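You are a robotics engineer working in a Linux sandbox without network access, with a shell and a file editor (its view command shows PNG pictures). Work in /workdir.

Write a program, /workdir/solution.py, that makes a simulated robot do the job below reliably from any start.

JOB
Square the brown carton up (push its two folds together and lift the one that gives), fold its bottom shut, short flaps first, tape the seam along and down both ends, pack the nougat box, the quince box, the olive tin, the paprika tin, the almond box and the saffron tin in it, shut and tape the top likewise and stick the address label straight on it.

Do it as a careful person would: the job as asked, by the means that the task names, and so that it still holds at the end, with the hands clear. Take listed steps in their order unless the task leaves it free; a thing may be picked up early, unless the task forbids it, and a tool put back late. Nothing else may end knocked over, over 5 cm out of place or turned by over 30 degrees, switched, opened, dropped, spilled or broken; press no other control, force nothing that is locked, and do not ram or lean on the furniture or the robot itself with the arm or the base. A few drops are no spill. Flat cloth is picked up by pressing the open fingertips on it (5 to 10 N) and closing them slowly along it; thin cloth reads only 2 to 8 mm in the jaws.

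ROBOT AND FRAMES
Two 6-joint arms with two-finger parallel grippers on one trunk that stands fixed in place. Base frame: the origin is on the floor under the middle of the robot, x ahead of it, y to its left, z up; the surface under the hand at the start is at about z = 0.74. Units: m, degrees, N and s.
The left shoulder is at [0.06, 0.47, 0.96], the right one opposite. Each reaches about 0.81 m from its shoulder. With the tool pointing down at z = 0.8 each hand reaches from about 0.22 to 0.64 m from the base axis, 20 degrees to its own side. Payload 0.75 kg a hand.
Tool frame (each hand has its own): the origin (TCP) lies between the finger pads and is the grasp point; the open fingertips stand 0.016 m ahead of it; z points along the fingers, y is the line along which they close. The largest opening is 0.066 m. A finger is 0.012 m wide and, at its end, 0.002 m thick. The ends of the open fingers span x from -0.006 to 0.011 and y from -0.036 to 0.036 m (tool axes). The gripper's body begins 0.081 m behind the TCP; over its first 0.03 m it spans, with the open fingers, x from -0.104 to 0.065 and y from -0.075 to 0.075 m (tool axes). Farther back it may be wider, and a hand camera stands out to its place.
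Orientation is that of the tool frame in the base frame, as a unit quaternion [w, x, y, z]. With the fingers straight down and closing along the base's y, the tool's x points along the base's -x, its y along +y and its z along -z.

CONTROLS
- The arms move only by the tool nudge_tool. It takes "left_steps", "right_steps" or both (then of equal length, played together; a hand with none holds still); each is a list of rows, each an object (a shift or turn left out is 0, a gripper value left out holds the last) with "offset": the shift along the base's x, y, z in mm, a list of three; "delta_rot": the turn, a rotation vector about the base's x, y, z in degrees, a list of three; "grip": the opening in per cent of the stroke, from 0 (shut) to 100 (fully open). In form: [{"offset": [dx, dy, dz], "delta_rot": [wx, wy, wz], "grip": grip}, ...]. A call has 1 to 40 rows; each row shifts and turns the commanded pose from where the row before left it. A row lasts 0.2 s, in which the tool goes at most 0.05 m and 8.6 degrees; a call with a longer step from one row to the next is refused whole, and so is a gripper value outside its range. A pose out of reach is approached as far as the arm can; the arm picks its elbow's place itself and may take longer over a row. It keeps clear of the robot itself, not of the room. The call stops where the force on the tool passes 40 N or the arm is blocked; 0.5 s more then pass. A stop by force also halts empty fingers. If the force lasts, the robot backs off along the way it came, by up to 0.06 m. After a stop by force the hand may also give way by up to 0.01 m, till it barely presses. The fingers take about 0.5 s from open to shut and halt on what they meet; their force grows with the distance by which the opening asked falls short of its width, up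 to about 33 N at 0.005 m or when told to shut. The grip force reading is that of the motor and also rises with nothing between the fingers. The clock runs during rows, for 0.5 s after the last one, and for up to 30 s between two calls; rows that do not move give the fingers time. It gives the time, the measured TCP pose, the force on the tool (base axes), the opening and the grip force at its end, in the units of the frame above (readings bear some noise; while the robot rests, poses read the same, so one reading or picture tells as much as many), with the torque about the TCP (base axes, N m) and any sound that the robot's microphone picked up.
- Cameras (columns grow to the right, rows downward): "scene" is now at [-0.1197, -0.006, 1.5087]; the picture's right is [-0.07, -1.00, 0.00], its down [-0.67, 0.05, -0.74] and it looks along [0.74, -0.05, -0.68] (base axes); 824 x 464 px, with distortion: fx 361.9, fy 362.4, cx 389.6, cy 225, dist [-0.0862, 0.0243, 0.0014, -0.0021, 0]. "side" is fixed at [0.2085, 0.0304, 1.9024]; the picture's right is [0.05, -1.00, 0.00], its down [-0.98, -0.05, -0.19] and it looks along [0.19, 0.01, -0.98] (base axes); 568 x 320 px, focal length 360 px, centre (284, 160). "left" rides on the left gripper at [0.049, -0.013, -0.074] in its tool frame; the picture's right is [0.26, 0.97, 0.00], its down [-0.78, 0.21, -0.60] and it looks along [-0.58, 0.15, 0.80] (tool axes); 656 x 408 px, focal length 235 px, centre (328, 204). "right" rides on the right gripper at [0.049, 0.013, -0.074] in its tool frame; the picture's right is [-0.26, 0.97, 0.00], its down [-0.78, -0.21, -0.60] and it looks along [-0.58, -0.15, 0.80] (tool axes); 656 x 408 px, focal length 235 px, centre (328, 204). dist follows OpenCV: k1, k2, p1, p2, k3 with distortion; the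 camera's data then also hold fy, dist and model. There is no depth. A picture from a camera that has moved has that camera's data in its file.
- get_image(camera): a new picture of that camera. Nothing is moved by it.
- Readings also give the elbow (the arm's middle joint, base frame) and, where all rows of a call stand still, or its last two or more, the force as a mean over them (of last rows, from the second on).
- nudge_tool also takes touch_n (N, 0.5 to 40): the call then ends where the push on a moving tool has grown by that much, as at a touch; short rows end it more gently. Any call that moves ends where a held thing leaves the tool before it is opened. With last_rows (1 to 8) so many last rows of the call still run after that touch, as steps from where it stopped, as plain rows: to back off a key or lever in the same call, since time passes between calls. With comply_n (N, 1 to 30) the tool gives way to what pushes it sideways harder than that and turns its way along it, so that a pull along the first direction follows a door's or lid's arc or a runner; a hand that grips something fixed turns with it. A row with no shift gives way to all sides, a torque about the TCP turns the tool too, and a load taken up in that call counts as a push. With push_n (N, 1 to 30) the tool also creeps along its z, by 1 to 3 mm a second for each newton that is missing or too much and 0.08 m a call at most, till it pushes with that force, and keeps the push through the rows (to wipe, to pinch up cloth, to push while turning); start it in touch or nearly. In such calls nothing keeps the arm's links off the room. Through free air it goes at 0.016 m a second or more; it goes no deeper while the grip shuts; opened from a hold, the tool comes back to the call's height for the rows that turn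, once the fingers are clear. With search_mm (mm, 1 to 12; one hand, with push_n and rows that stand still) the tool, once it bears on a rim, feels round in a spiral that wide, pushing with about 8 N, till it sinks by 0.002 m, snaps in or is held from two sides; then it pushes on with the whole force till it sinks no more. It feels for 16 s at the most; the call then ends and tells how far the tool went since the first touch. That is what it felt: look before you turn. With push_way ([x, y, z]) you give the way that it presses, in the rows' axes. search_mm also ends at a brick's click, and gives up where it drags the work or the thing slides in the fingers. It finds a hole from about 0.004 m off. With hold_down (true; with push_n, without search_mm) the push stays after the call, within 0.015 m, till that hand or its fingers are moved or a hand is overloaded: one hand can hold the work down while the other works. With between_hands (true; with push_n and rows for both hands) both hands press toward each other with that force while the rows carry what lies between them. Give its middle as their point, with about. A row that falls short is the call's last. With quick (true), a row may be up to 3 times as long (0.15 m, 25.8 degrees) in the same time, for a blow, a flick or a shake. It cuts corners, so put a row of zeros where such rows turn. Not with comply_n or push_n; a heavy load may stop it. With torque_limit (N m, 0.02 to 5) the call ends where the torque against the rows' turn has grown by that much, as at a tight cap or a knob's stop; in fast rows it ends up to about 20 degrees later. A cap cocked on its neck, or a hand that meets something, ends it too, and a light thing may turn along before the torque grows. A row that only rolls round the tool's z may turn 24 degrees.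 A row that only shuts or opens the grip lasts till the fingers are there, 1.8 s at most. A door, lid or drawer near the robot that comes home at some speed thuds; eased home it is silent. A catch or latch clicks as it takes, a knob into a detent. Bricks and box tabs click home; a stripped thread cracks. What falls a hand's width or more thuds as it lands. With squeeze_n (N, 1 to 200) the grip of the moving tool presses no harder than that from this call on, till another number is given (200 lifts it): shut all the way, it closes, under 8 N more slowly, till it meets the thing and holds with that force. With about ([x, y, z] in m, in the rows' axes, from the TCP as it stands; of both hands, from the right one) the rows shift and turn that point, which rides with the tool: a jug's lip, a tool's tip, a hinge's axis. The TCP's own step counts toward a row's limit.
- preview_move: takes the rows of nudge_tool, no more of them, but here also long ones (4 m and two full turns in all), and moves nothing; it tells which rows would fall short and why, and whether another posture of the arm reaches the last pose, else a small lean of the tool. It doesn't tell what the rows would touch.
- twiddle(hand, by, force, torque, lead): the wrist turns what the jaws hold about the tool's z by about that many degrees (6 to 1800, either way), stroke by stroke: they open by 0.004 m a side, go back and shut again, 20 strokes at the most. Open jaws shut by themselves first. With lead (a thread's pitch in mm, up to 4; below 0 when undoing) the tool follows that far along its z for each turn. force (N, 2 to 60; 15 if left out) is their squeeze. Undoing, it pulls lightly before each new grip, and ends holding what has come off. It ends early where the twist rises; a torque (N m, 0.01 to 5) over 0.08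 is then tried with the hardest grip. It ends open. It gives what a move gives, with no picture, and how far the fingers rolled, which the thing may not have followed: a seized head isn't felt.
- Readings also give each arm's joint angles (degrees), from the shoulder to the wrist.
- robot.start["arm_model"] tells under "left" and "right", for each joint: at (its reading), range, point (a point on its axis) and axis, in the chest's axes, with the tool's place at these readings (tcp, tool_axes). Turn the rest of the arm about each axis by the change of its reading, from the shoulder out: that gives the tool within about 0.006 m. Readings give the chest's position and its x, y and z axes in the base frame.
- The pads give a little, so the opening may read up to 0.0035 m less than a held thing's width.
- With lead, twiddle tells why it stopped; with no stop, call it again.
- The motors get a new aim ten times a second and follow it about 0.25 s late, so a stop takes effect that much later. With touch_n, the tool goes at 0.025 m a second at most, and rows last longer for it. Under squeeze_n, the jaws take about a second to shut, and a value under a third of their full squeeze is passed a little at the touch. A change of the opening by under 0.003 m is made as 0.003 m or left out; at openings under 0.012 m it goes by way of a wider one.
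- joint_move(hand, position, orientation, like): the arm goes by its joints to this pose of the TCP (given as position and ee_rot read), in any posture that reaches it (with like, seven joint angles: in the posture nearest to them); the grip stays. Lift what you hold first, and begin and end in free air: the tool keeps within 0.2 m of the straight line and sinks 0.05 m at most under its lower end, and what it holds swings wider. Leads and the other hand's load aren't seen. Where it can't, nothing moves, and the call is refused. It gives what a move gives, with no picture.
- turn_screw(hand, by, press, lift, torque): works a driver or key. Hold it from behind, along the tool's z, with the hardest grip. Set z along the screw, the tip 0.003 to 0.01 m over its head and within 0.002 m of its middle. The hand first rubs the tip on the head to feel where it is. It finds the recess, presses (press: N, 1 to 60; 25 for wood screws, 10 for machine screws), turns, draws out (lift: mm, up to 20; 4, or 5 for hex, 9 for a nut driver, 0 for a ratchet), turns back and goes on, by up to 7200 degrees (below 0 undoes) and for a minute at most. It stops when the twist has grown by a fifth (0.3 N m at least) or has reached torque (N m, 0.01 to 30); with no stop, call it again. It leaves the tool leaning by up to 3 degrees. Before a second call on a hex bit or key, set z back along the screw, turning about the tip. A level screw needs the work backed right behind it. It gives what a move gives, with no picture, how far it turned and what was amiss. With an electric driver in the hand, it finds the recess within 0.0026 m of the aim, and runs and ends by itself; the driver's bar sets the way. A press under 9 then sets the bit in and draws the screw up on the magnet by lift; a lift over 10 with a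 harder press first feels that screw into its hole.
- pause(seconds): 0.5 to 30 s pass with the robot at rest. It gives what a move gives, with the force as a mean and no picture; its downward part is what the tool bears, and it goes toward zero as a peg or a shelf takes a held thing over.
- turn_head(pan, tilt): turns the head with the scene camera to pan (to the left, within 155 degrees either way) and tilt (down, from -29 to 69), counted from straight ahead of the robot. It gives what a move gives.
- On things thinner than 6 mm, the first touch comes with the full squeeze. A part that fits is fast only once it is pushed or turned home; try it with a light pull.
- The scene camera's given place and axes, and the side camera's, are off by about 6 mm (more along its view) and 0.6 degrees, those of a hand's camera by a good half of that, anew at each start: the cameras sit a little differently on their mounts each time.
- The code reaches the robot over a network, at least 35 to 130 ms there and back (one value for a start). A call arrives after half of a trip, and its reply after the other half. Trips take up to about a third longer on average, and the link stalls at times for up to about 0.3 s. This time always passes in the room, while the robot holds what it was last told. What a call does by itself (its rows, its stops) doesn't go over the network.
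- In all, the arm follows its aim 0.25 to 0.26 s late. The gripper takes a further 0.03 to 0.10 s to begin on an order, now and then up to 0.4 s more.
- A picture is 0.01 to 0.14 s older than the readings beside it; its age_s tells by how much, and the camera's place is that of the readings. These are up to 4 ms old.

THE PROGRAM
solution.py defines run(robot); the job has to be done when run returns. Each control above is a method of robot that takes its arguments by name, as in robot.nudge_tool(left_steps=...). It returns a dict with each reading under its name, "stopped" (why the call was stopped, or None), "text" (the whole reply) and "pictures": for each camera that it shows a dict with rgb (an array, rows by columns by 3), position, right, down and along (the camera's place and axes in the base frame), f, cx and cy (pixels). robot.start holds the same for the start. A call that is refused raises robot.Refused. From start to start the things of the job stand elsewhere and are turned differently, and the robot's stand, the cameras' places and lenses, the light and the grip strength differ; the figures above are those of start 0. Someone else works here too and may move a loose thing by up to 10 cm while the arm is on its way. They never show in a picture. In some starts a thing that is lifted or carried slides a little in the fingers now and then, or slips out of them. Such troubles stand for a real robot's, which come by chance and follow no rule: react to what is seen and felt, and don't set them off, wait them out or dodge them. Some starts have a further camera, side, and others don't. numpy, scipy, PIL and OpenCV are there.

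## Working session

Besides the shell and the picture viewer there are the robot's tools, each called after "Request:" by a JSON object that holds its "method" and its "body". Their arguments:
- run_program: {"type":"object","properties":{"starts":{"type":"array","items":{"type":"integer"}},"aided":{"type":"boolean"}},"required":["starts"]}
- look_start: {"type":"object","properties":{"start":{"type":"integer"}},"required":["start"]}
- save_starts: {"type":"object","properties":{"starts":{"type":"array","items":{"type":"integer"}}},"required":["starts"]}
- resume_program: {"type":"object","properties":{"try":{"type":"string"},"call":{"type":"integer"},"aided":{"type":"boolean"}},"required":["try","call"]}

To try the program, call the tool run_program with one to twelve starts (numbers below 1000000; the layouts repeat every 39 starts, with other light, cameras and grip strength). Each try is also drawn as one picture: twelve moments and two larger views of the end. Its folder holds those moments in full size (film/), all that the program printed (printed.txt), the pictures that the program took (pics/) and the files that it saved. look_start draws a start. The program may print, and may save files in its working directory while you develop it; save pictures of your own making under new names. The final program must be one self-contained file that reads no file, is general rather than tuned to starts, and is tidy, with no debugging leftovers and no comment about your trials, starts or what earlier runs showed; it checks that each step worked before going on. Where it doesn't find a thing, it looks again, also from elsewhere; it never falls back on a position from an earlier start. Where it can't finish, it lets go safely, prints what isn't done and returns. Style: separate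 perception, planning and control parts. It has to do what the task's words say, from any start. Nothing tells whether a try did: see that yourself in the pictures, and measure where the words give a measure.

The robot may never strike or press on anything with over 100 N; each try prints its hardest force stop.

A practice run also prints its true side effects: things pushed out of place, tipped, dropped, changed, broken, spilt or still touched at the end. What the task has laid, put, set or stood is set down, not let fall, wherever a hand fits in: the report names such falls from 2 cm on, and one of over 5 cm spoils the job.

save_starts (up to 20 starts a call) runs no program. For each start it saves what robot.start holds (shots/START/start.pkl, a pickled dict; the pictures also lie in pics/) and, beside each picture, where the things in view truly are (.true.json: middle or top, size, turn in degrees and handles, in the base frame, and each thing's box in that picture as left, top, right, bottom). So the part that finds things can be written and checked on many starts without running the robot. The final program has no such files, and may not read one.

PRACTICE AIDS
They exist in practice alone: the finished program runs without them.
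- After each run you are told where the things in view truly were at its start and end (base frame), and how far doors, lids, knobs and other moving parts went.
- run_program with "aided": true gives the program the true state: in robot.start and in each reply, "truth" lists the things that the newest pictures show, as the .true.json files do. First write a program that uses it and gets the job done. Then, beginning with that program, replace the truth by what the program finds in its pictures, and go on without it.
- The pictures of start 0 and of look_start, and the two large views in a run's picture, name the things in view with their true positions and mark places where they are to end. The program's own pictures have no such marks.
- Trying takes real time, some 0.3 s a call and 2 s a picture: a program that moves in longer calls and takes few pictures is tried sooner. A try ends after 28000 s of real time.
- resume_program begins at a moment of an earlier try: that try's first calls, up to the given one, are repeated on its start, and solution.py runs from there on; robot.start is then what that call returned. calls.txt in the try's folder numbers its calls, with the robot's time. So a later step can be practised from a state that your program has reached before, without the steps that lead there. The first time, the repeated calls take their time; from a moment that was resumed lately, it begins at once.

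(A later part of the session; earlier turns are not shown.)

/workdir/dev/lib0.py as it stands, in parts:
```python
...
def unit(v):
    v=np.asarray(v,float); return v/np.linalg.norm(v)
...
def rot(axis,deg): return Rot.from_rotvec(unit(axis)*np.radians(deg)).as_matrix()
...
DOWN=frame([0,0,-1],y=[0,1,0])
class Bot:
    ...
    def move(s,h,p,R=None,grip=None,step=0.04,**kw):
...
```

View /workdir/runs/003_start0/film.png

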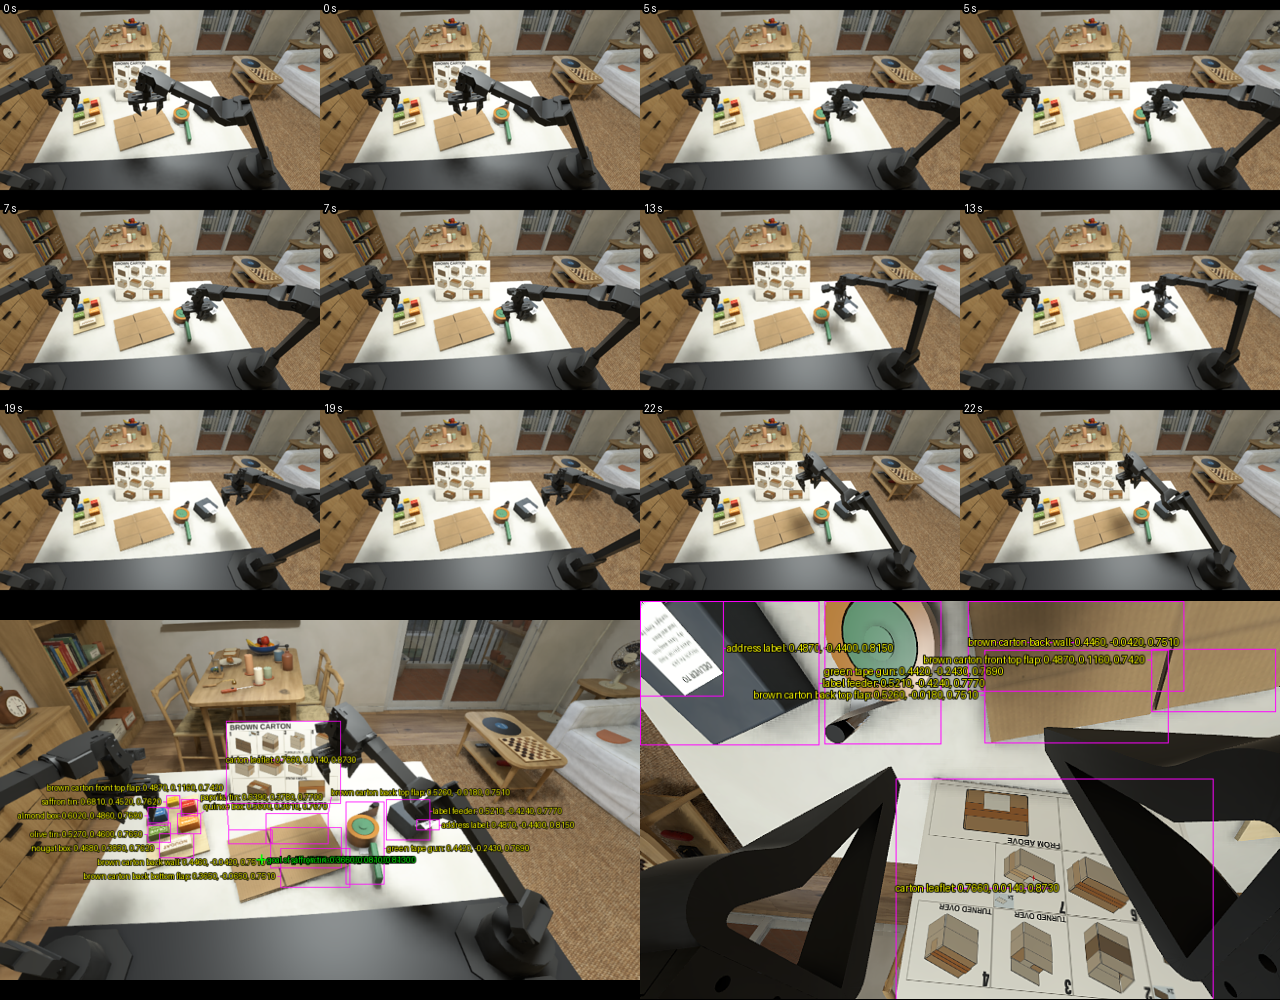

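```bash
cd /workdir; cat > dev/mont.py <<'E'
import sys,glob
from PIL import Image, ImageDraw
def mont(files,out,cols=2,w=800):
    ims=[Image.open(f).convert('RGB') for f in files]
    h=max(int(im.height*w/im.width) for im in ims)
    W=Image.new('RGB',(w*cols,h*((len(ims)+cols-1)//cols)))
    for i,(f,im) in enumerate(zip(files,ims)):
        im=im.resize((w,int(im.height*w/im.width)),Image.LANCZOS)
        d=ImageDraw.Draw(im); d.rectangle((0,0,150,14),fill=(0,0,0)); d.text((2,2),f.split('/')[-1],fill=(255,255,0))
        W.paste(im,(w*(i%cols),h*(i//cols)))
    W.save(out)
if __name__=='__main__':
    mont(sys.argv[4:],sys.argv[1],int(sys.argv[2]),int(sys.argv[3]))
E
python3 dev/mont.py tmp/a.png 2 900 runs/003_start0/pics/0{09,12,14,18,20,22}_right.png
```

```text
(no output)
```

View /workdir/tmp/a.png

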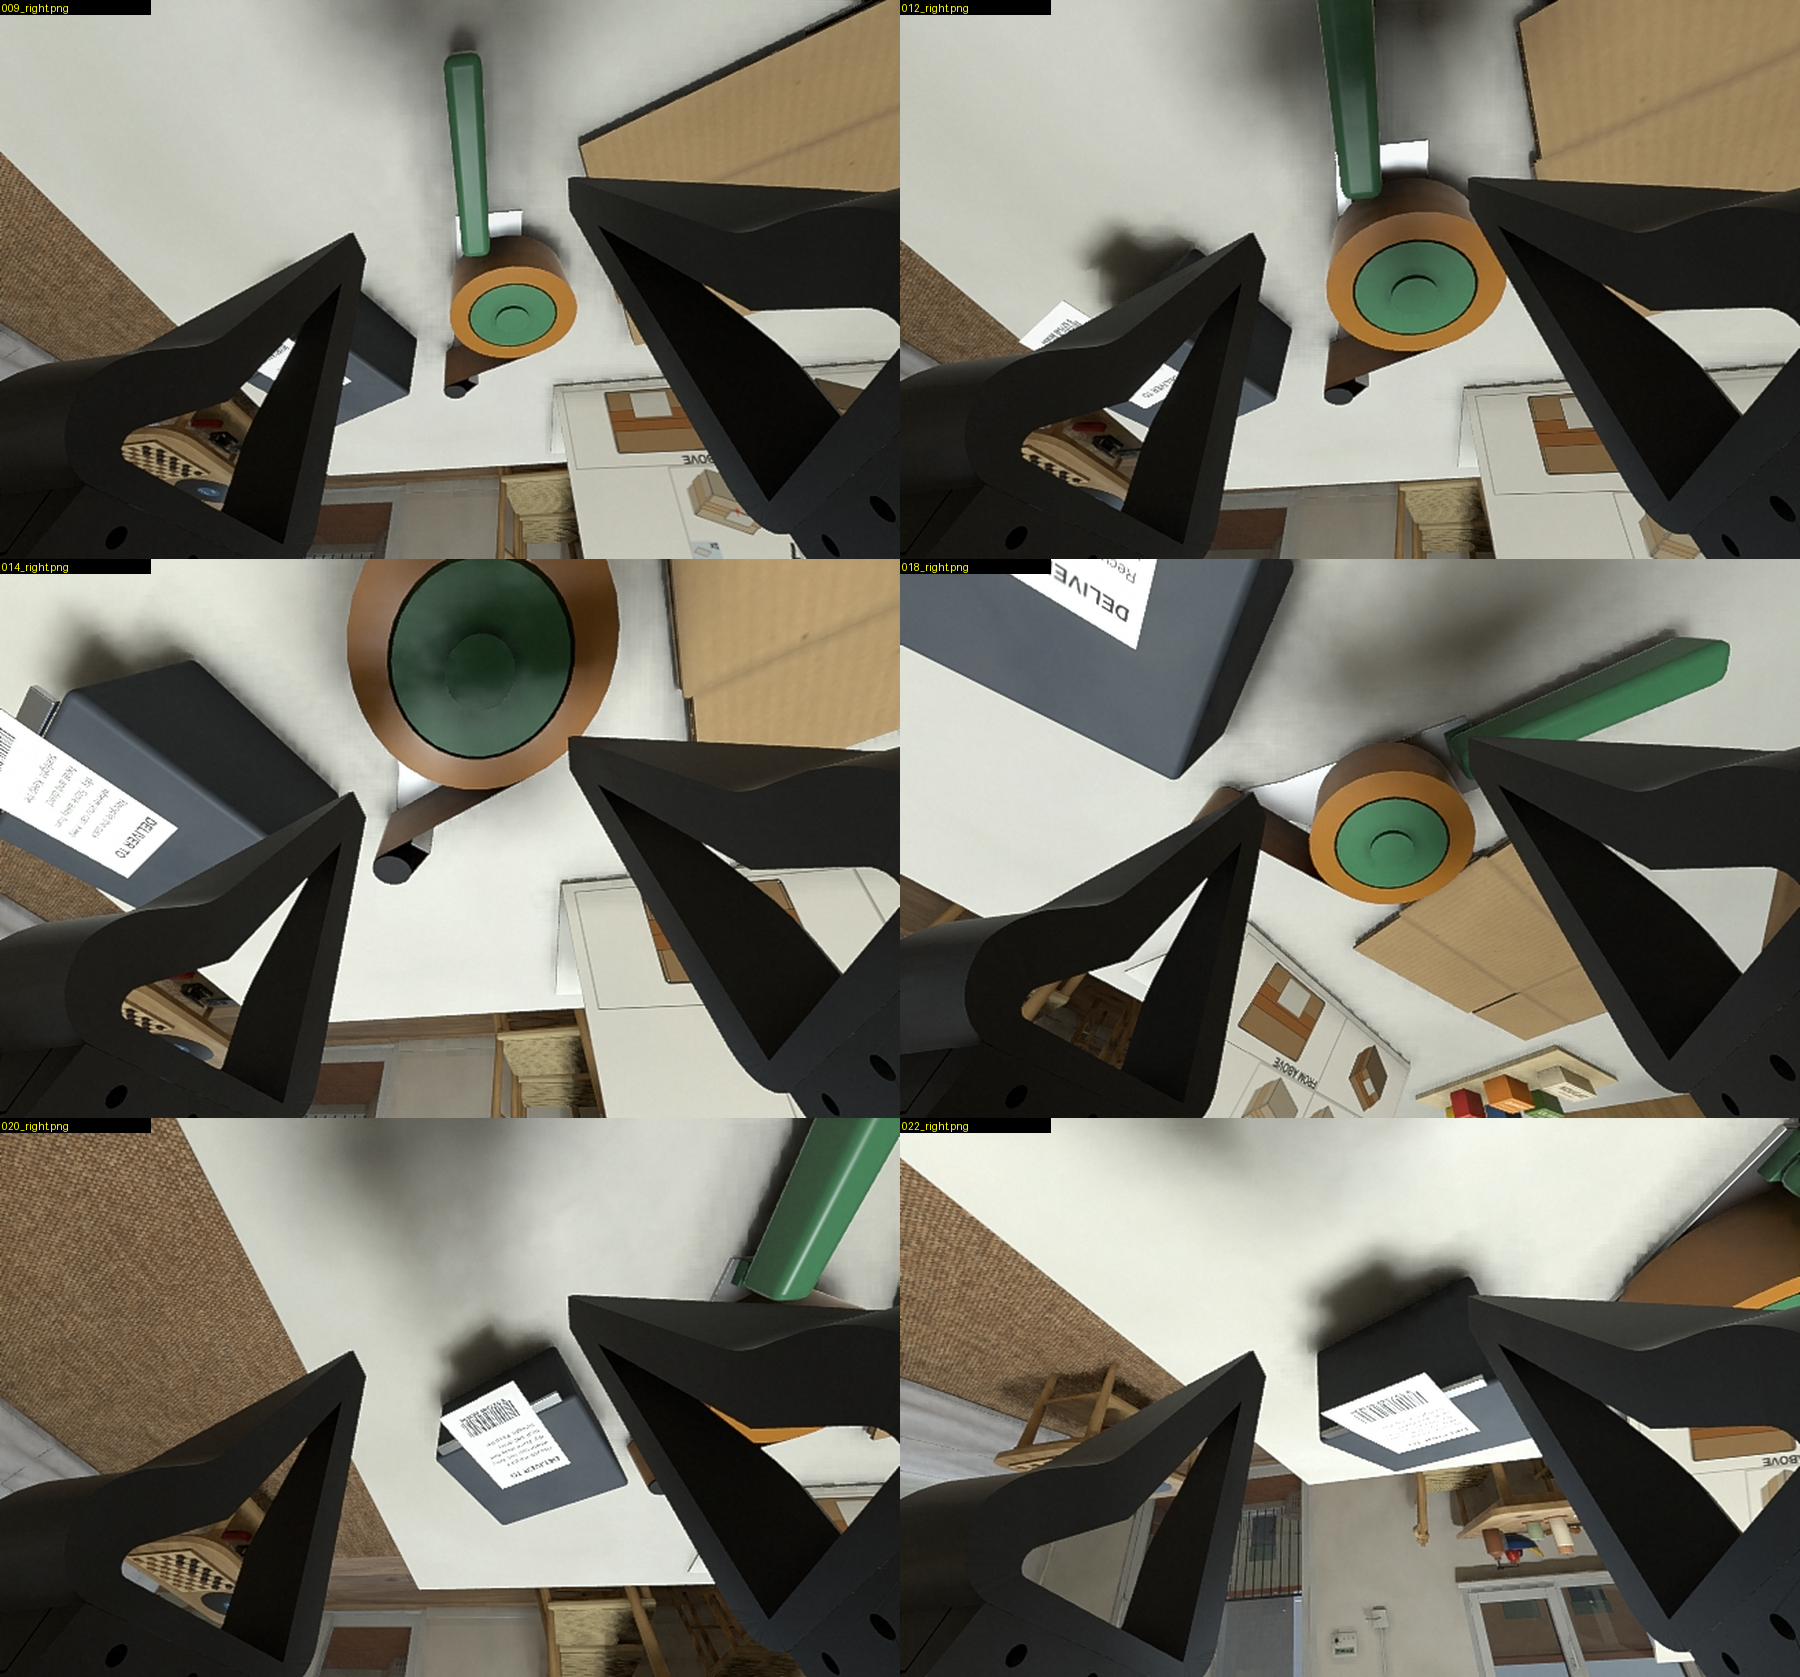

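```bash
cd /workdir; cat > dev/kin.py <<'E'
import numpy as np
from scipy.spatial.transform import Rotation as Rot
L1,L2,L3=0.3058,0.300,0.1997
OFF=11.28
SH={'left':np.array([0.06,0.47,0.96]),'right':np.array([0.06,-0.47,0.96])}
LIM=np.array([[-175,175],[-104,70],[2,178],[-175,175],[-105,126],[-175,175]],float)
def Rx(a): c,s=np.cos(np.radians(a)),np.sin(np.radians(a)); return np.array([[1,0,0],[0,c,-s],[0,s,c]])
def Ry(a): c,s=np.cos(np.radians(a)),np.sin(np.radians(a)); return np.array([[c,0,s],[0,1,0],[-s,0,c]])
def Rz(a): c,s=np.cos(np.radians(a)),np.sin(np.radians(a)); return np.array([[c,-s,0],[s,c,0],[0,0,1]])
T0=np.array([[0,0,1],[0,1,0],[-1,0,0]],float)  # tool axes in last link (x along)
def fk(h,q):
    m=1 if h=='right' else -1
    R1=Rz(m*q[0]); R2=R1@Ry(q[1]+OFF-90); el=SH[h]+R2[:,0]*L1
    R3=R2@Ry(q[2]-OFF); w=el+R3[:,0]*L2
    R6=R3@Rx(m*q[3])@Ry(q[4])@Rx(m*q[5])
    return w+R6[:,0]*L3,R6@T0,el,w
def ik(h,p,R,flip=False):
    m=1 if h=='right' else -1
    w=p-R[:,2]*L3; d=w-SH[h]; r=np.hypot(d[0],d[1]); D=np.linalg.norm(d)
    if D>L1+L2-1e-4: return None
    a1=np.degrees(np.arctan2(d[1],d[0]))
    bend=np.degrees(np.arccos((D*D-L1*L1-L2*L2)/(2*L1*L2)))
    up=np.degrees(np.arctan2(d[2],r))+np.degrees(np.arctan2(L2*np.sin(np.radians(bend)),L1+L2*np.cos(np.radians(bend))))
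    R3=Rz(a1)@Ry(-up+bend); M=R3.T@R@T0.T
    b=np.degrees(np.arccos(np.clip(M[0,0],-1,1))); a=np.degrees(np.arctan2(M[1,0],-M[2,0])); c=np.degrees(np.arctan2(M[0,1],M[0,2]))
    if flip: b=-b; a=(a+360)%360-180; c=(c+360)%360-180
    return np.array([m*a1,90-up-OFF,bend+OFF,m*a,b,m*c])
def margin(q): return -99 if q is None else float(np.min(np.minimum(q-LIM[:,0],LIM[:,1]-q)))
if __name__=='__main__':
    import pickle
    np.set_printoptions(precision=4,suppress=True)
    for s in range(4):
        st=pickle.load(open(f'/workdir/shots/{s}/start.pkl','rb'))
        for h in ('left','right'):
            a=st['arm_model'][h]; q=np.delete(a['at'],2); p,R,el,w=fk(h,q)
            print(q,p-st[h+'_position'],np.abs(R-np.array(a['tool_axes']).T).max(),np.abs(R-np.array(a['tool_axes'])).max(),ik(h,p,R)-q)
E
python3 dev/kin.py
```

```text
[ 20.78  -9.04 105.84  -0.04  84.22  20.73] [-0.0001 -0.      0.0001] 0.0009061346756614056 0.03190358053624391 [ 0. -0.  0.  0.  0.  0.]
[ 63.55  36.17  39.37   0.1  105.84  63.09] [ 0.0002  0.0001 -0.0001] 0.0007305248075862667 0.023930524807586267 [ 0. -0.  0. -0.  0.  0.]
[23.98  4.28 94.56  0.01 82.32 23.79] [ 0.0001  0.0002 -0.0002] 0.0008160133672179774 0.036393837840127355 [ 0.  0.  0. -0. -0.  0.]
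[56.81 39.07 46.97  0.04 95.4  56.32] [ 0.0001  0.0001 -0.0003] 0.0008561476090869508 0.02811554359579492 [ 0. -0.  0. -0. -0.  0.]
[32.43  3.68 84.86  0.06 92.77 32.29] [-0.     -0.0003 -0.0004] 0.0009855706365146377 0.03878557063651464 [0. 0. 0. 0. 0. 0.]
[62.67 29.88 51.67  0.08 99.84 62.22] [-0.0001  0.0002 -0.0001] 0.0008044901219564516 0.024159291752140037 [ 0. -0.  0. -0.  0.  0.]
[ 20.4    1.77 102.71   0.05  76.74  20.34] [ 0.0002 -0.0003  0.    ] 0.0009049156283777484 0.03975758784574582 [ 0. -0. -0. -0.  0.  0.]
[55.15 32.12 49.77  0.04 99.56 54.67] [-0.0002  0.0002 -0.0003] 0.0008368228363248645 0.029424775592975357 [-0.  0.  0.  0. -0.  0.]
```

```bash
cd /workdir; cat > dev/camfit.py <<'E'
import numpy as np, json, pickle, itertools
from scipy.spatial.transform import Rotation as Rot
from scipy.optimize import least_squares
np.set_printoptions(precision=2,suppress=True,linewidth=200)
def corners(t):
    a=np.radians(t['yaw']); R=np.array([[np.cos(a),-np.sin(a),0],[np.sin(a),np.cos(a),0],[0,0,1]])
    return np.array([np.array(t['centre'])+R@(np.array(s)*t['size'])/2 for s in itertools.product([-1,1],repeat=3)])
def proj(c,P,dr=np.zeros(3),dp=np.zeros(3)):
    R=Rot.from_rotvec(np.radians(dr)).as_matrix()@np.c_[c['right'],c['down'],c['along']]
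    X=(P-np.array(c['position'])-dp)@R; x=X[:,:2]/X[:,2:]
    if 'dist' in c:
        k1,k2,p1,p2,k3=c['dist']; r2=(x**2).sum(1,keepdims=True); a,b=x[:,:1],x[:,1:]
        x=x*(1+k1*r2+k2*r2**2)+np.c_[2*p1*a*b+p2*(r2+2*a*a),p1*(r2+2*b*b)+2*p2*a*b]
    return x*[c['f'],c.get('fy',c['f'])]+[c['cx'],c['cy']]
if __name__=='__main__':
  for cam in ('left','scene'):
    for s in range(0,39,2):
        c=json.load(open(f'shots/{s}/pics/000_{cam}.json')); T=json.load(open(f'shots/{s}/pics/000_{cam}.true.json'))['things']
        W,H=(656,408) if cam=='left' else (824,464)
        T=[t for t in T if 'box' in t and 'size' in t and t['box'][0]>0 and t['box'][1]>0 and t['box'][2]<W and t['box'][3]<H and 'carton' not in t['name']]
        if len(T)<3: continue
        def res(x):
            o=[]
            for t in T:
                u=proj(c,corners(t),x[:3],x[3:]/1000); o+=list(np.r_[u.min(0),u.max(0)]-t['box'])
            return np.r_[o,x[3:]/30]
        r=least_squares(res,np.zeros(6),loss='soft_l1'); print(cam,s,len(T),r.x,np.sqrt(np.mean(r.fun**2)).round(2),np.sqrt(np.mean(res(np.zeros(6))**2)).round(2))
E
python3 dev/camfit.py
```

```text
left 0 7 [ 0.99  1.16  2.81 -0.19  3.68  5.93] 0.4 9.0
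left 2 3 [-0.64  4.85 -2.26 15.16 14.34  5.97] 0.57 7.68
left 4 7 [ 0.91 -2.05 -1.84 -5.15 -1.44 -0.34] 4.94 8.68
left 6 7 [-3.21  2.36 -3.28 -1.76 12.33  8.49] 0.4 7.54
left 8 4 [ 0.84  0.   -0.36  1.37 -1.03  6.69] 0.46 2.56
left 10 7 [ 2.35  0.98 -5.06  3.32  7.73  4.94] 0.42 5.2
left 12 6 [ 2.25  1.45  0.44  6.3  -2.19  9.91] 5.18 6.52
left 14 7 [-4.32  1.8   1.54 -0.22  5.53 10.74] 7.41 12.1
left 16 6 [ 2.94 -0.19  0.66  0.01 -4.71 12.71] 0.63 7.93
left 18 6 [ 0.52 -0.5  -0.04  0.42 11.77 12.49] 1.42 7.1
left 20 6 [-2.06  0.39  0.93  7.22 -4.23  0.71] 1.41 6.0
left 22 7 [-2.45  1.46  3.03 -1.33 -0.25 11.61] 1.39 6.52
left 24 7 [-1.63  0.95  0.19 -3.52  2.69  5.16] 0.82 4.55
left 26 6 [0.67 0.6  0.29 3.23 4.34 1.42] 0.57 4.1
left 28 7 [-6.24  3.84 -2.38 13.3  41.94 15.98] 4.52 7.8
left 30 7 [ 1.01  0.64 -0.47 -1.19 -7.88  5.17] 0.62 2.29
left 32 6 [ 4.99  1.43 -2.46  7.65 -4.8   6.14] 3.87 10.4
left 34 7 [ 3.19 -1.1   1.43 -2.02  0.16  1.24] 0.56 10.67
left 36 7 [-0.63  0.5  -0.93  0.18  0.96  1.68] 0.94 2.41
left 38 6 [-2.63 -1.27 -0.85 -1.85 -1.68  4.05] 0.58 8.9
scene 0 7 [-0.11  1.06  0.4   7.92  5.51 16.68] 0.45 3.2
scene 2 8 [ 0.25  0.67  0.2  12.14  2.51  1.  ] 0.44 1.94
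scene 4 8 [ 0.23  0.05  0.05 -0.8  -9.87 -6.97] 0.64 2.82
scene 6 8 [ 0.    0.03  0.63 -1.45 -8.73  4.3 ] 0.73 1.1
scene 8 7 [-0.33 -0.2   0.22  3.62  1.69  7.23] 0.46 2.33
scene 10 8 [ 0.36  0.41 -0.28 11.58 -2.19 -1.97] 0.48 1.46
scene 12 7 [-0.47 -0.63 -0.11 -4.82  5.05 -3.11] 0.58 1.4
scene 14 8 [-0.32 -0.01 -0.32  1.76  0.68  7.09] 4.07 4.24
scene 16 7 [-2.48  1.82  0.57 -0.61 16.32 61.63] 3.47 5.71
scene 18 7 [ 0.1   0.28  0.26 -3.8  -1.6  14.98] 0.46 2.06
scene 20 6 [-0.51  0.07 -0.86  3.9   3.9  -3.63] 0.45 3.84
scene 22 9 [ 0.68  0.35  0.24  5.26 -7.39  5.15] 2.59 2.85
scene 24 8 [-0.21 -0.48 -0.29 -3.79  3.54 -1.48] 5.76 5.71
scene 26 7 [  0.07  -0.21  -0.5   -2.11 -10.27  -2.09] 0.58 3.82
scene 28 8 [ 0.29 -0.04  0.07  2.99 -4.99  0.18] 0.64 1.16
scene 30 8 [-0.23  0.06 -0.17 -0.46 -4.26  8.8 ] 0.65 2.68
scene 32 6 [ 0.33 -0.25  0.07 -6.46 -9.81 -8.74] 0.63 1.97
scene 34 8 [  0.13   0.29   0.03  -4.47   6.27 -11.32] 0.49 4.57
scene 36 8 [ 0.78 -0.06  0.75 -0.03 -6.82 11.53] 0.72 5.78
scene 38 6 [ 0.44  0.18  0.36  7.44 -7.64  5.81] 0.64 2.33
```

```bash
cd /workdir; cat dev/kin.py | sed '/^if __name__/,$d' > tmp/k.py; cat tmp/k.py dev/lib0.py > solution.py; cat >> solution.py <<'E'
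def run(robot):
    b=Bot(robot)
    b.move('right',[0.40,-0.25,0.95],DOWN)
    for d in ([2,0,0],[-2,0,0],[0,2,0],[0,0,2],[0,0,-2]):
        for i in range(6):
            r=robot.nudge_tool(right_steps=[{'offset':d}]); print(d,r['right_position'],r['right_ft_force'],r['right_joint angles'])
    b.last=r
    def look(tgt,dirn,dist,up):
        # camera along dirn
        A=np.c_[unit([-0.26,0.97,0]),unit([-0.78,-0.21,-0.60]),unit([-0.58,-0.15,0.80])]
        al=unit(dirn); dn=unit(-np.array(up)+al*(al@np.array(up))); C=np.c_[np.cross(dn,al),dn,al]
        C=C@rot([1,0,0],-14)
        R=Rot.from_matrix(C@A.T).as_matrix(); p=np.array(tgt)-al*dist-R@[0.049,0.013,-0.074]
        q=ik('right',p,R); print('ik',q,p)
        b.move('right',p,R); robot.get_image(camera='right'); print(b.last['right_joint angles'])
    nose=[0.575,-0.28,0.79]
    look(nose,[0,0,-1],0.125,[-1,0,0])
    look(nose,[-0.15,0,-1],0.125,[-1,0,0])
    b.move('right',[0.55,-0.28,0.92],DOWN)
    look(nose,[0,0.4,-1],0.13,[0,-1,0])
    look(nose,[0,1.0,-1],0.13,[0,-1,0])
    b.move('right',[0.55,-0.28,0.92],DOWN)
    look(nose,[0.0,-0.6,-1],0.13,[0,1,0])
    b.move('right',[0.55,-0.28,0.92],DOWN)
    look([0.44,-0.25,0.77],[0,0,-1],0.24,[0,-1,0])
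E
```

```text
(no output)
```

Request:
{"method": "run_program", "body": {"starts": [0], "aided": true}}

```text
start 0: the program ran to its end; ended at 47 s after 46 calls; force stops 0; side effects: none; picture: runs/004_start0/film.png
truly, at the start (base frame, m): brown carton middle [0.407, 0.092, 0.742], turned -74.0 degrees; nougat box middle [0.468, 0.385, 0.762], turned 109.0 degrees; brown carton inside top [0.366, 0.081, 0.813], turned -74.0 degrees; quince box middle [0.56, 0.361, 0.767], turned 109.0 degrees; olive tin middle [0.527, 0.46, 0.765], turned 109.0 degrees; paprika tin middle [0.639, 0.378, 0.77], turned 109.0 degrees; almond box middle [0.602, 0.486, 0.768], turned 109.0 degrees; saffron tin middle [0.681, 0.452, 0.762], turned 109.0 degrees; address label middle [0.487, -0.44, 0.815], turned -65.0 degrees; brown carton back bottom flap middle [0.365, -0.065, 0.751], turned to 0.0 degrees (shut 90.0, open 0.0); brown carton front bottom flap middle [0.326, 0.069, 0.742], turned to 0.0 degrees (shut 90.0, open 0.0); brown carton left bottom flap middle [0.32, 0.104, 0.748], turned to 0.0 degrees (shut 90.0, open 0.0); brown carton back wall middle [0.446, -0.042, 0.751], turned to 178.0 degrees (shut 90.0, open 0.0); brown carton left wall middle [0.397, 0.126, 0.748], turned to 2.0 degrees (shut 90.0, open 0.0); goods board middle [0.562, 0.417, 0.745], turned 109.0 degrees; brown carton back top flap middle [0.526, -0.018, 0.751], turned to 0.0 degrees (shut 90.0, open 0.0)
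truly, at the end (base frame, m): brown carton middle [0.407, 0.092, 0.742], turned -74.0 degrees; nougat box middle [0.468, 0.385, 0.762], turned 109.0 degrees; brown carton inside top [0.366, 0.081, 0.813], turned -74.0 degrees; quince box middle [0.56, 0.361, 0.767], turned 109.0 degrees; olive tin middle [0.527, 0.46, 0.765], turned 109.0 degrees; paprika tin middle [0.639, 0.378, 0.77], turned 109.0 degrees; almond box middle [0.602, 0.486, 0.768], turned 109.0 degrees; saffron tin middle [0.681, 0.452, 0.762], turned 109.0 degrees; address label middle [0.487, -0.44, 0.815], turned -65.0 degrees; green tape gun middle [0.442, -0.243, 0.769], turned -5.0 degrees; brown carton right bottom flap middle [0.379, -0.098, 0.744], turned to -0.0 degrees (shut 90.0, open 0.0); brown carton right wall middle [0.456, -0.076, 0.744], turned to 2.0 degrees (shut 90.0, open 0.0); label feeder middle [0.521, -0.424, 0.777], turned -65.0 degrees; brown carton back bottom flap middle [0.365, -0.065, 0.751], turned to 0.0 degrees (shut 90.0, open 0.0); brown carton back wall middle [0.446, -0.042, 0.751], turned to 178.0 degrees (shut 90.0, open 0.0); brown carton back top flap middle [0.526, -0.018, 0.751], turned to 0.0 degrees (shut 90.0, open 0.0)
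truly, parts that move: brown carton back bottom flap turns from 90 (shut) to 0 (open) degrees: 0 at the start, 0 to 0 on the way, 0 at the end; brown carton front bottom flap turns from 90 (shut) to 0 (open) degrees: 0 at the start, 0 to 0 on the way, 0 at the end; brown carton left bottom flap turns from 90 (shut) to 0 (open) degrees: 0 at the start, 0 to 0 on the way, 0 at the end; brown carton back wall turns from 90 (shut) to 0 (open) degrees: 178 at the start, 178 to 178 on the way, 178 at the end; brown carton left wall turns from 90 (shut) to 0 (open) degrees: 2 at the start, 2 to 2 on the way, 2 at the end; brown carton back top flap turns from 90 (shut) to 0 (open) degrees: 0 at the start, 0 to 0 on the way, 0 at the end; brown carton right top flap turns from 90 (shut) to 0 (open) degrees: -0 at the start, -0 to -0 on the way, -0 at the end; brown carton right wall turns from 90 (shut) to 0 (open) degrees: 2 at the start, 2 to 2 on the way, 2 at the end
, 0.9598] [-1.4, -0.8, -1.3] [33.7, 11.9, 0.0, 94.0, 0.5, 74.7, 33.6]
[0, 0, 2] [0.3973, -0.2425, 0.9619] [-1.1, -1.9, -1.6] [33.7, 11.8, 0.0, 93.6, 0.5, 75.2, 33.6]
[0, 0, -2] [0.398, -0.2421, 0.9619] [-0.3, -0.2, -0.5] [33.8, 11.8, 0.0, 93.5, 0.5, 75.0, 33.7]
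[0, 0, -2] [0.399, -0.2412, 0.9622] [0.8, -0.4, -0.3] [33.8, 11.8, 0.0, 93.5, 0.5, 74.7, 33.7]
[0, 0, -2] [0.3999, -0.2408, 0.9622] [0.9, 0.3, 0.6] [33.8, 11.8, 0.0, 93.5, 0.5, 74.4, 33.7]
[0, 0, -2] [0.4, -0.2406, 0.9608] [1.3, 0.7, 1.5] [33.8, 11.9, 0.0, 93.8, 0.5, 74.0, 33.7]
[0, 0, -2] [0.4, -0.2404, 0.9594] [0.4, 0.0, 0.9] [33.8, 11.9, 0.0, 94.0, 0.5, 73.6, 33.7]
[0, 0, -2] [0.4001, -0.2403, 0.9582] [1.5, 0.3, 2.5] [33.8, 11.9, 0.0, 94.3, 0.5, 73.2, 33.7]
ik None [ 0.5932 -0.2801  0.8272]
right -> [ 0.5932 -0.2801  0.8272] err [-32.4872   6.0088  16.6363] [-0.2993 -2.7272 -2.4356] None F [-2.6, -0.4, 2.0] t 28.0 []
[18.8, 70.4, 0.0, 14.3, 7.4, 113.9, 8.1]
ik None [ 0.5985 -0.2801  0.8241]
right -> [ 0.5985 -0.2801  0.8241] err [-37.5989   6.0088  20.1454] [ -0.4353 -11.3712  -2.3048] None F [-1.9, -0.4, 1.5] t 28.9 []
[18.8, 70.4, 0.0, 14.3, 7.4, 113.9, 8.1]
right -> [ 0.55 -0.28  0.92] err [  4.4  -2.5 -13.6] [-0.3438  1.4896  0.4583] None F [5.4, 2.4, 0.6] t 30.3 []
ik [ 20.6951  47.5747  58.4044  -0.9389  74.2182 -83.9841] [ 0.5751 -0.2788  0.8359]
right -> [ 0.5751 -0.2788  0.8359] err [-8.3088  3.0728  9.9974] [ 1.7235  2.6896 -0.5748] None F [-5.6, -1.6, 0.5] t 33.7 []
[20.4, 47.0, 0.0, 57.7, 1.6, 77.5, -84.5]
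ik [  10.7084   43.199    70.4232   24.4476   64.0569 -104.5796] [ 0.5751 -0.297   0.8327]
right -> [ 0.5751 -0.297   0.8327] err [  1.0912  -2.6461 -10.6746] [-0.5019  0.88   -0.0863] None F [6.5, 0.4, -1.7] t 35.0 []
[10.5, 44.9, 0.0, 69.3, 23.9, 64.4, -104.4]
right -> [ 0.55 -0.28  0.92] err [ 1.9 -1.  10.7] [-2.5205  1.1457  1.0311] None F [-5.4, -2.4, -0.9] t 38.5 []
ik [ 23.5615  50.8899  52.5282  -7.615   80.1105 100.1775] [ 0.5749 -0.2739  0.8355]
right -> [ 0.5749 -0.2739  0.8355] err [-0.6912 -1.3976  0.5877] [-1.7713  0.7457 -0.212 ] None F [-1.6, -1.5, -0.6] t 41.2 []
[23.9, 52.0, 0.0, 50.6, -8.8, 82.4, 100.6]
right -> [ 0.55 -0.28  0.92] err [ -0.1   6.6 -13.4] [ 0.3437  2.2915 -0.4583] None F [1.6, 1.7, -1.0] t 43.9 []
ik [ 39.7112  30.7165  74.9265 -17.3741  89.2603 -62.7358] [ 0.4401 -0.2318  0.9222]
right -> [ 0.4401 -0.2318  0.9222] err [ 4.5912 -2.9872  6.8363] [ 0.8243  3.1148 -1.0097] None F [4.9, 2.7, -0.5] t 47.4 []
[38.1, 32.2, 0.0, 70.9, -15.2, 93.2, -65.2]
```

```bash
cd /workdir; head -32 runs/004_start0/printed.txt; python3 dev/mont.py tmp/a.png 2 900 $(ls runs/004_start0/pics/*_right.png | tail -6)
```

```text
right -> [ 0.4  -0.25  0.95] err [-0.7  1.  -0.4] [-0.1146  0.573  -0.3438] None F [3.1, 2.0, 0.5] t 2.2 []
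[2, 0, 0] [0.3989, -0.2491, 0.9495] [1.7, 1.9, -0.3] [32.9, 12.0, 0.0, 95.8, 0.4, 72.7, 32.9]
[2, 0, 0] [0.3992, -0.2501, 0.9495] [-1.4, -0.3, -0.4] [32.8, 12.0, 0.0, 95.8, 0.4, 72.8, 32.7]
[2, 0, 0] [0.4007, -0.2508, 0.9509] [-1.6, 0.0, -1.7] [32.6, 12.0, 0.0, 95.5, 0.4, 73.0, 32.5]
[2, 0, 0] [0.4028, -0.2513, 0.9521] [-2.7, -1.4, -1.1] [32.4, 12.0, 0.0, 95.3, 0.4, 73.0, 32.3]
[2, 0, 0] [0.4046, -0.2513, 0.9543] [-3.6, -2.6, -0.7] [32.2, 12.1, 0.0, 94.7, 0.5, 73.2, 32.0]
[2, 0, 0] [0.4065, -0.2508, 0.9538] [-3.8, -1.3, -1.0] [32.1, 12.4, 0.0, 94.3, 0.5, 73.3, 31.9]
[-2, 0, 0] [0.4066, -0.251, 0.954] [-0.8, -0.1, 0.1] [32.1, 12.4, 0.0, 94.3, 0.5, 73.3, 31.9]
[-2, 0, 0] [0.4069, -0.2509, 0.954] [2.8, 1.3, 1.2] [32.1, 12.4, 0.0, 94.3, 0.5, 73.3, 31.9]
[-2, 0, 0] [0.4056, -0.2514, 0.9524] [2.2, 0.9, 0.6] [32.1, 12.4, 0.0, 94.6, 0.5, 73.1, 31.9]
[-2, 0, 0] [0.4049, -0.2518, 0.9517] [2.8, 1.9, 0.2] [32.1, 12.4, 0.0, 94.8, 0.5, 73.1, 31.9]
[-2, 0, 0] [0.4027, -0.2533, 0.9505] [3.9, 1.5, 1.0] [32.1, 12.2, 0.0, 95.4, 0.5, 72.9, 31.9]
[-2, 0, 0] [0.4013, -0.2532, 0.951] [4.0, 2.0, 0.0] [32.2, 11.9, 0.0, 95.7, 0.5, 72.9, 32.1]
[0, 2, 0] [0.3998, -0.2512, 0.9506] [1.9, -0.2, -0.6] [32.5, 11.9, 0.0, 95.8, 0.5, 72.8, 32.4]
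[0, 2, 0] [0.3988, -0.2498, 0.9507] [0.8, -0.8, -0.9] [32.8, 11.9, 0.0, 95.8, 0.5, 72.8, 32.7]
[0, 2, 0] [0.3979, -0.2484, 0.9506] [0.1, 0.1, -0.6] [33.0, 11.8, 0.0, 95.8, 0.5, 72.8, 32.9]
[0, 2, 0] [0.3974, -0.2466, 0.9514] [-1.6, -1.5, -1.8] [33.3, 11.8, 0.0, 95.6, 0.5, 72.9, 33.1]
[0, 2, 0] [0.3968, -0.2457, 0.9516] [-1.9, -1.8, -0.6] [33.4, 11.8, 0.0, 95.6, 0.5, 72.9, 33.3]
[0, 2, 0] [0.3971, -0.2432, 0.9534] [-2.6, -2.4, 0.3] [33.7, 11.8, 0.0, 95.3, 0.5, 73.0, 33.5]
[0, 0, 2] [0.3973, -0.2431, 0.9548] [-2.9, -2.2, -2.1] [33.7, 11.9, 0.0, 95.0, 0.5, 73.3, 33.6]
[0, 0, 2] [0.3975, -0.2426, 0.9568] [-2.7, -2.0, -0.7] [33.7, 11.9, 0.0, 94.6, 0.5, 73.8, 33.6]
[0, 0, 2] [0.3969, -0.2433, 0.957] [-1.7, -1.3, -0.8] [33.7, 11.9, 0.0, 94.5, 0.5, 74.1, 33.6]
[0, 0, 2] [0.3968, -0.2432, 0.9584] [-0.7, -1.2, -1.3] [33.7, 11.9, 0.0, 94.3, 0.5, 74.5, 33.6]
[0, 0, 2] [0.3971, -0.2426, 0.9598] [-1.4, -0.8, -1.3] [33.7, 11.9, 0.0, 94.0, 0.5, 74.7, 33.6]
[0, 0, 2] [0.3973, -0.2425, 0.9619] [-1.1, -1.9, -1.6] [33.7, 11.8, 0.0, 93.6, 0.5, 75.2, 33.6]
[0, 0, -2] [0.398, -0.2421, 0.9619] [-0.3, -0.2, -0.5] [33.8, 11.8, 0.0, 93.5, 0.5, 75.0, 33.7]
[0, 0, -2] [0.399, -0.2412, 0.9622] [0.8, -0.4, -0.3] [33.8, 11.8, 0.0, 93.5, 0.5, 74.7, 33.7]
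[0, 0, -2] [0.3999, -0.2408, 0.9622] [0.9, 0.3, 0.6] [33.8, 11.8, 0.0, 93.5, 0.5, 74.4, 33.7]
[0, 0, -2] [0.4, -0.2406, 0.9608] [1.3, 0.7, 1.5] [33.8, 11.9, 0.0, 93.8, 0.5, 74.0, 33.7]
[0, 0, -2] [0.4, -0.2404, 0.9594] [0.4, 0.0, 0.9] [33.8, 11.9, 0.0, 94.0, 0.5, 73.6, 33.7]
[0, 0, -2] [0.4001, -0.2403, 0.9582] [1.5, 0.3, 2.5] [33.8, 11.9, 0.0, 94.3, 0.5, 73.2, 33.7]
ik None [ 0.5932 -0.2801  0.8272]
```

View /workdir/tmp/a.png

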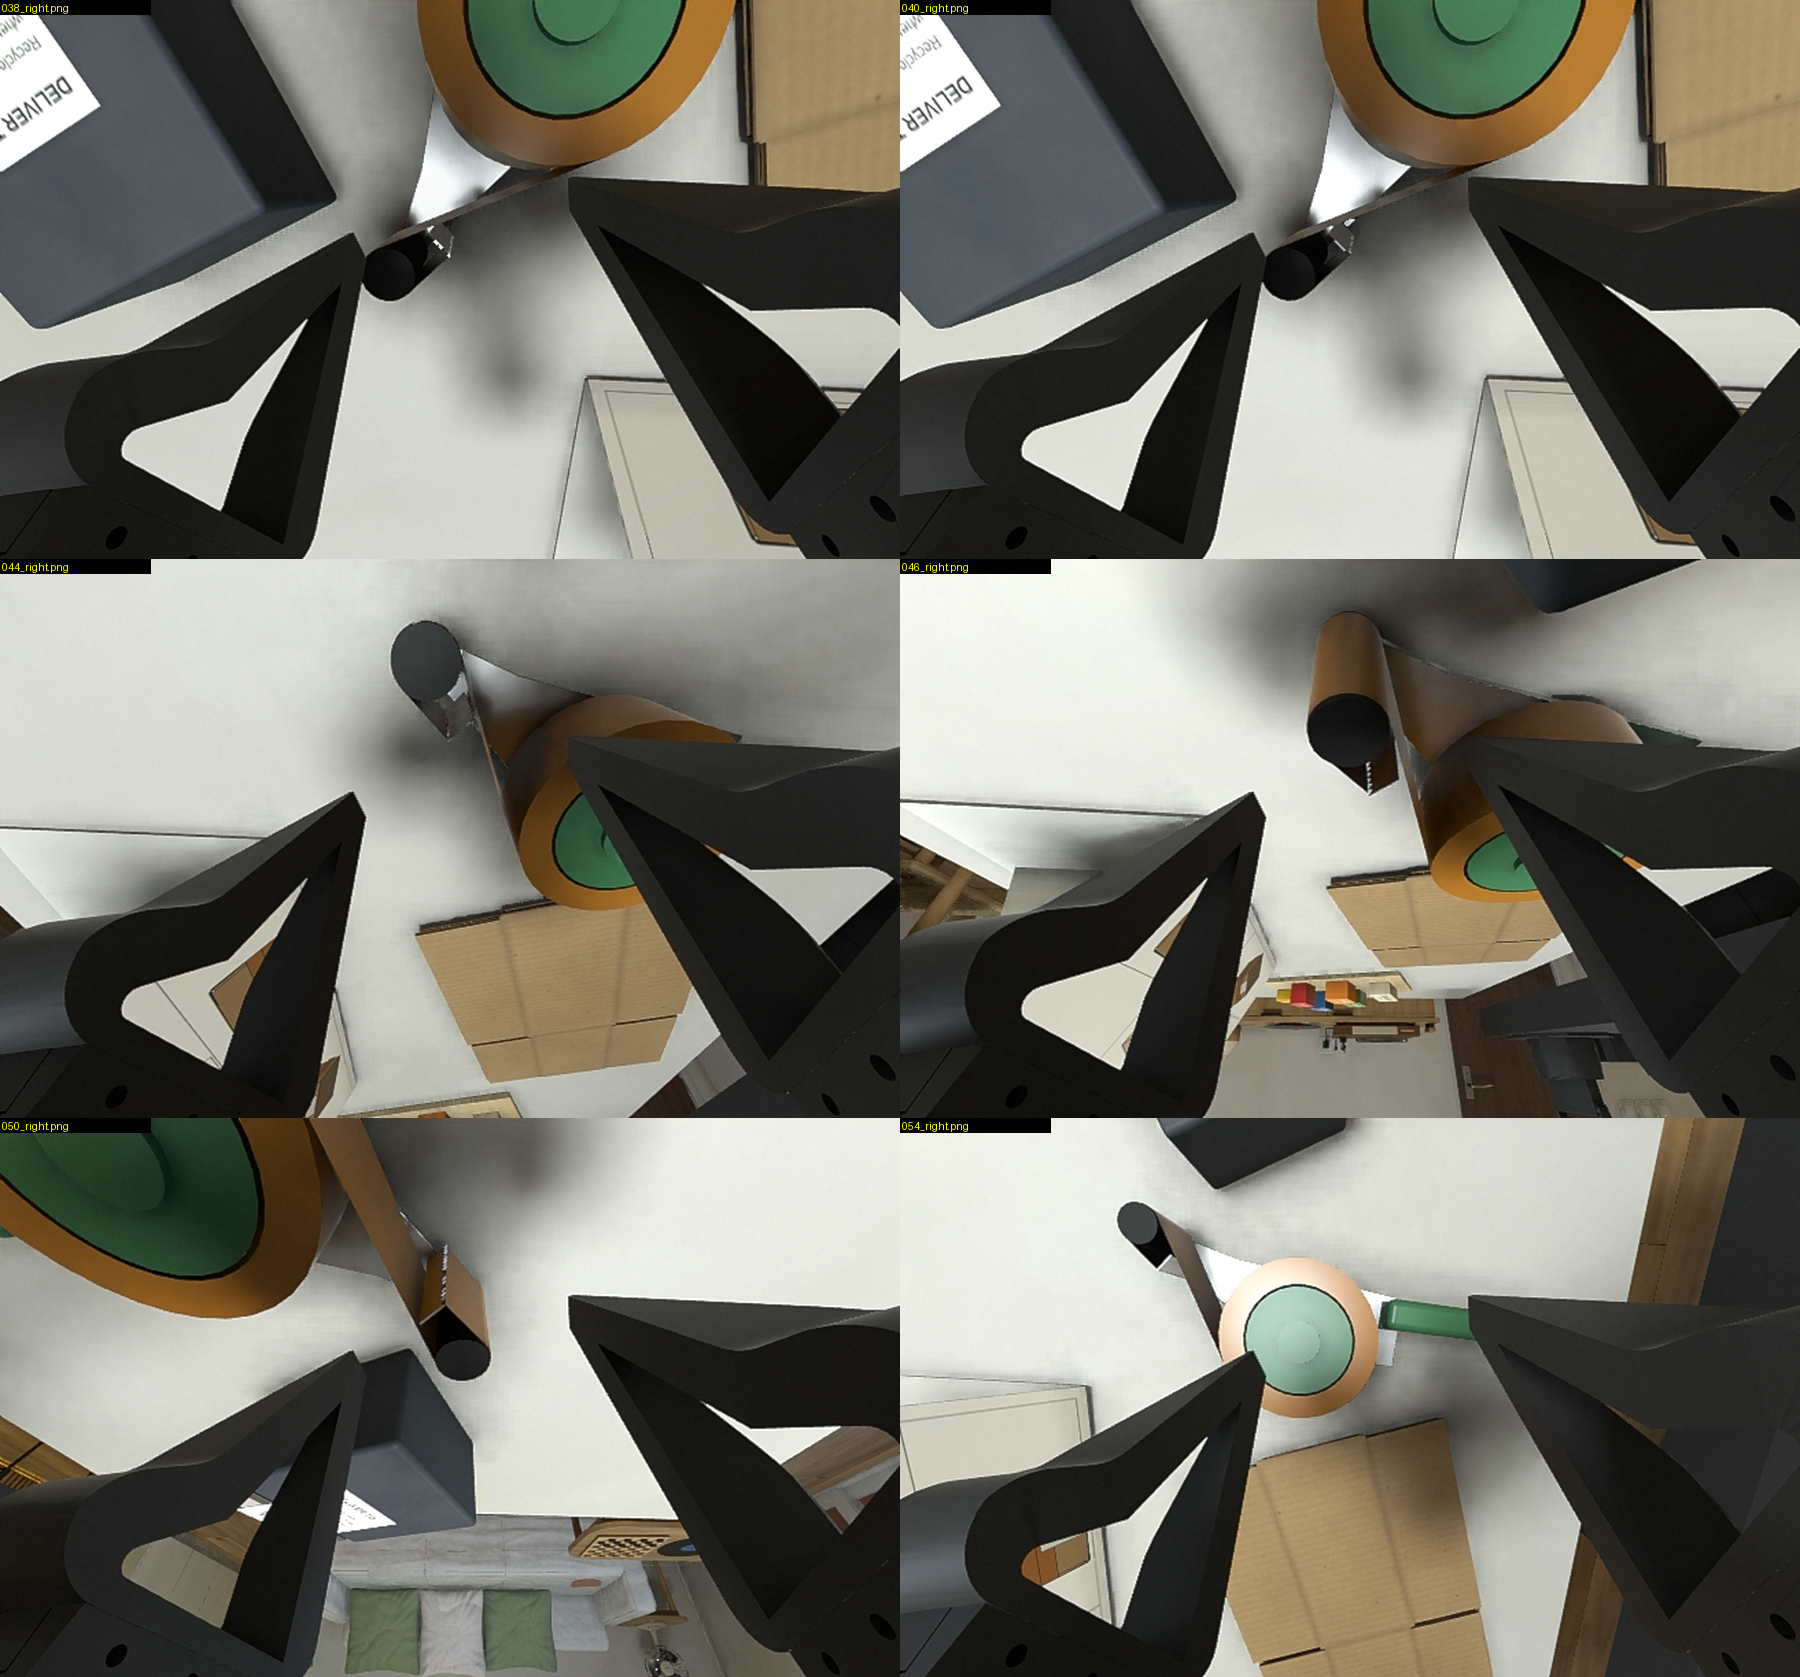

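```bash
cd /workdir; python3 -c "
from PIL import Image
W=Image.new('RGB',(1800,1200))
for i,(n,b) in enumerate([('050',(260,50,400,200)),('046',(270,25,430,196)),('044',(260,30,400,180)),('038',(250,100,380,239)),('054',(140,45,260,174))]):
    W.paste(Image.open(f'runs/004_start0/pics/{n}_right.png').crop(b).resize((560,600),Image.BICUBIC).point(lambda v:255*(v/255)**0.6),(600*(i%3),600*(i//3)))
W.save('tmp/a.png')"
```

```text
(no output)
```

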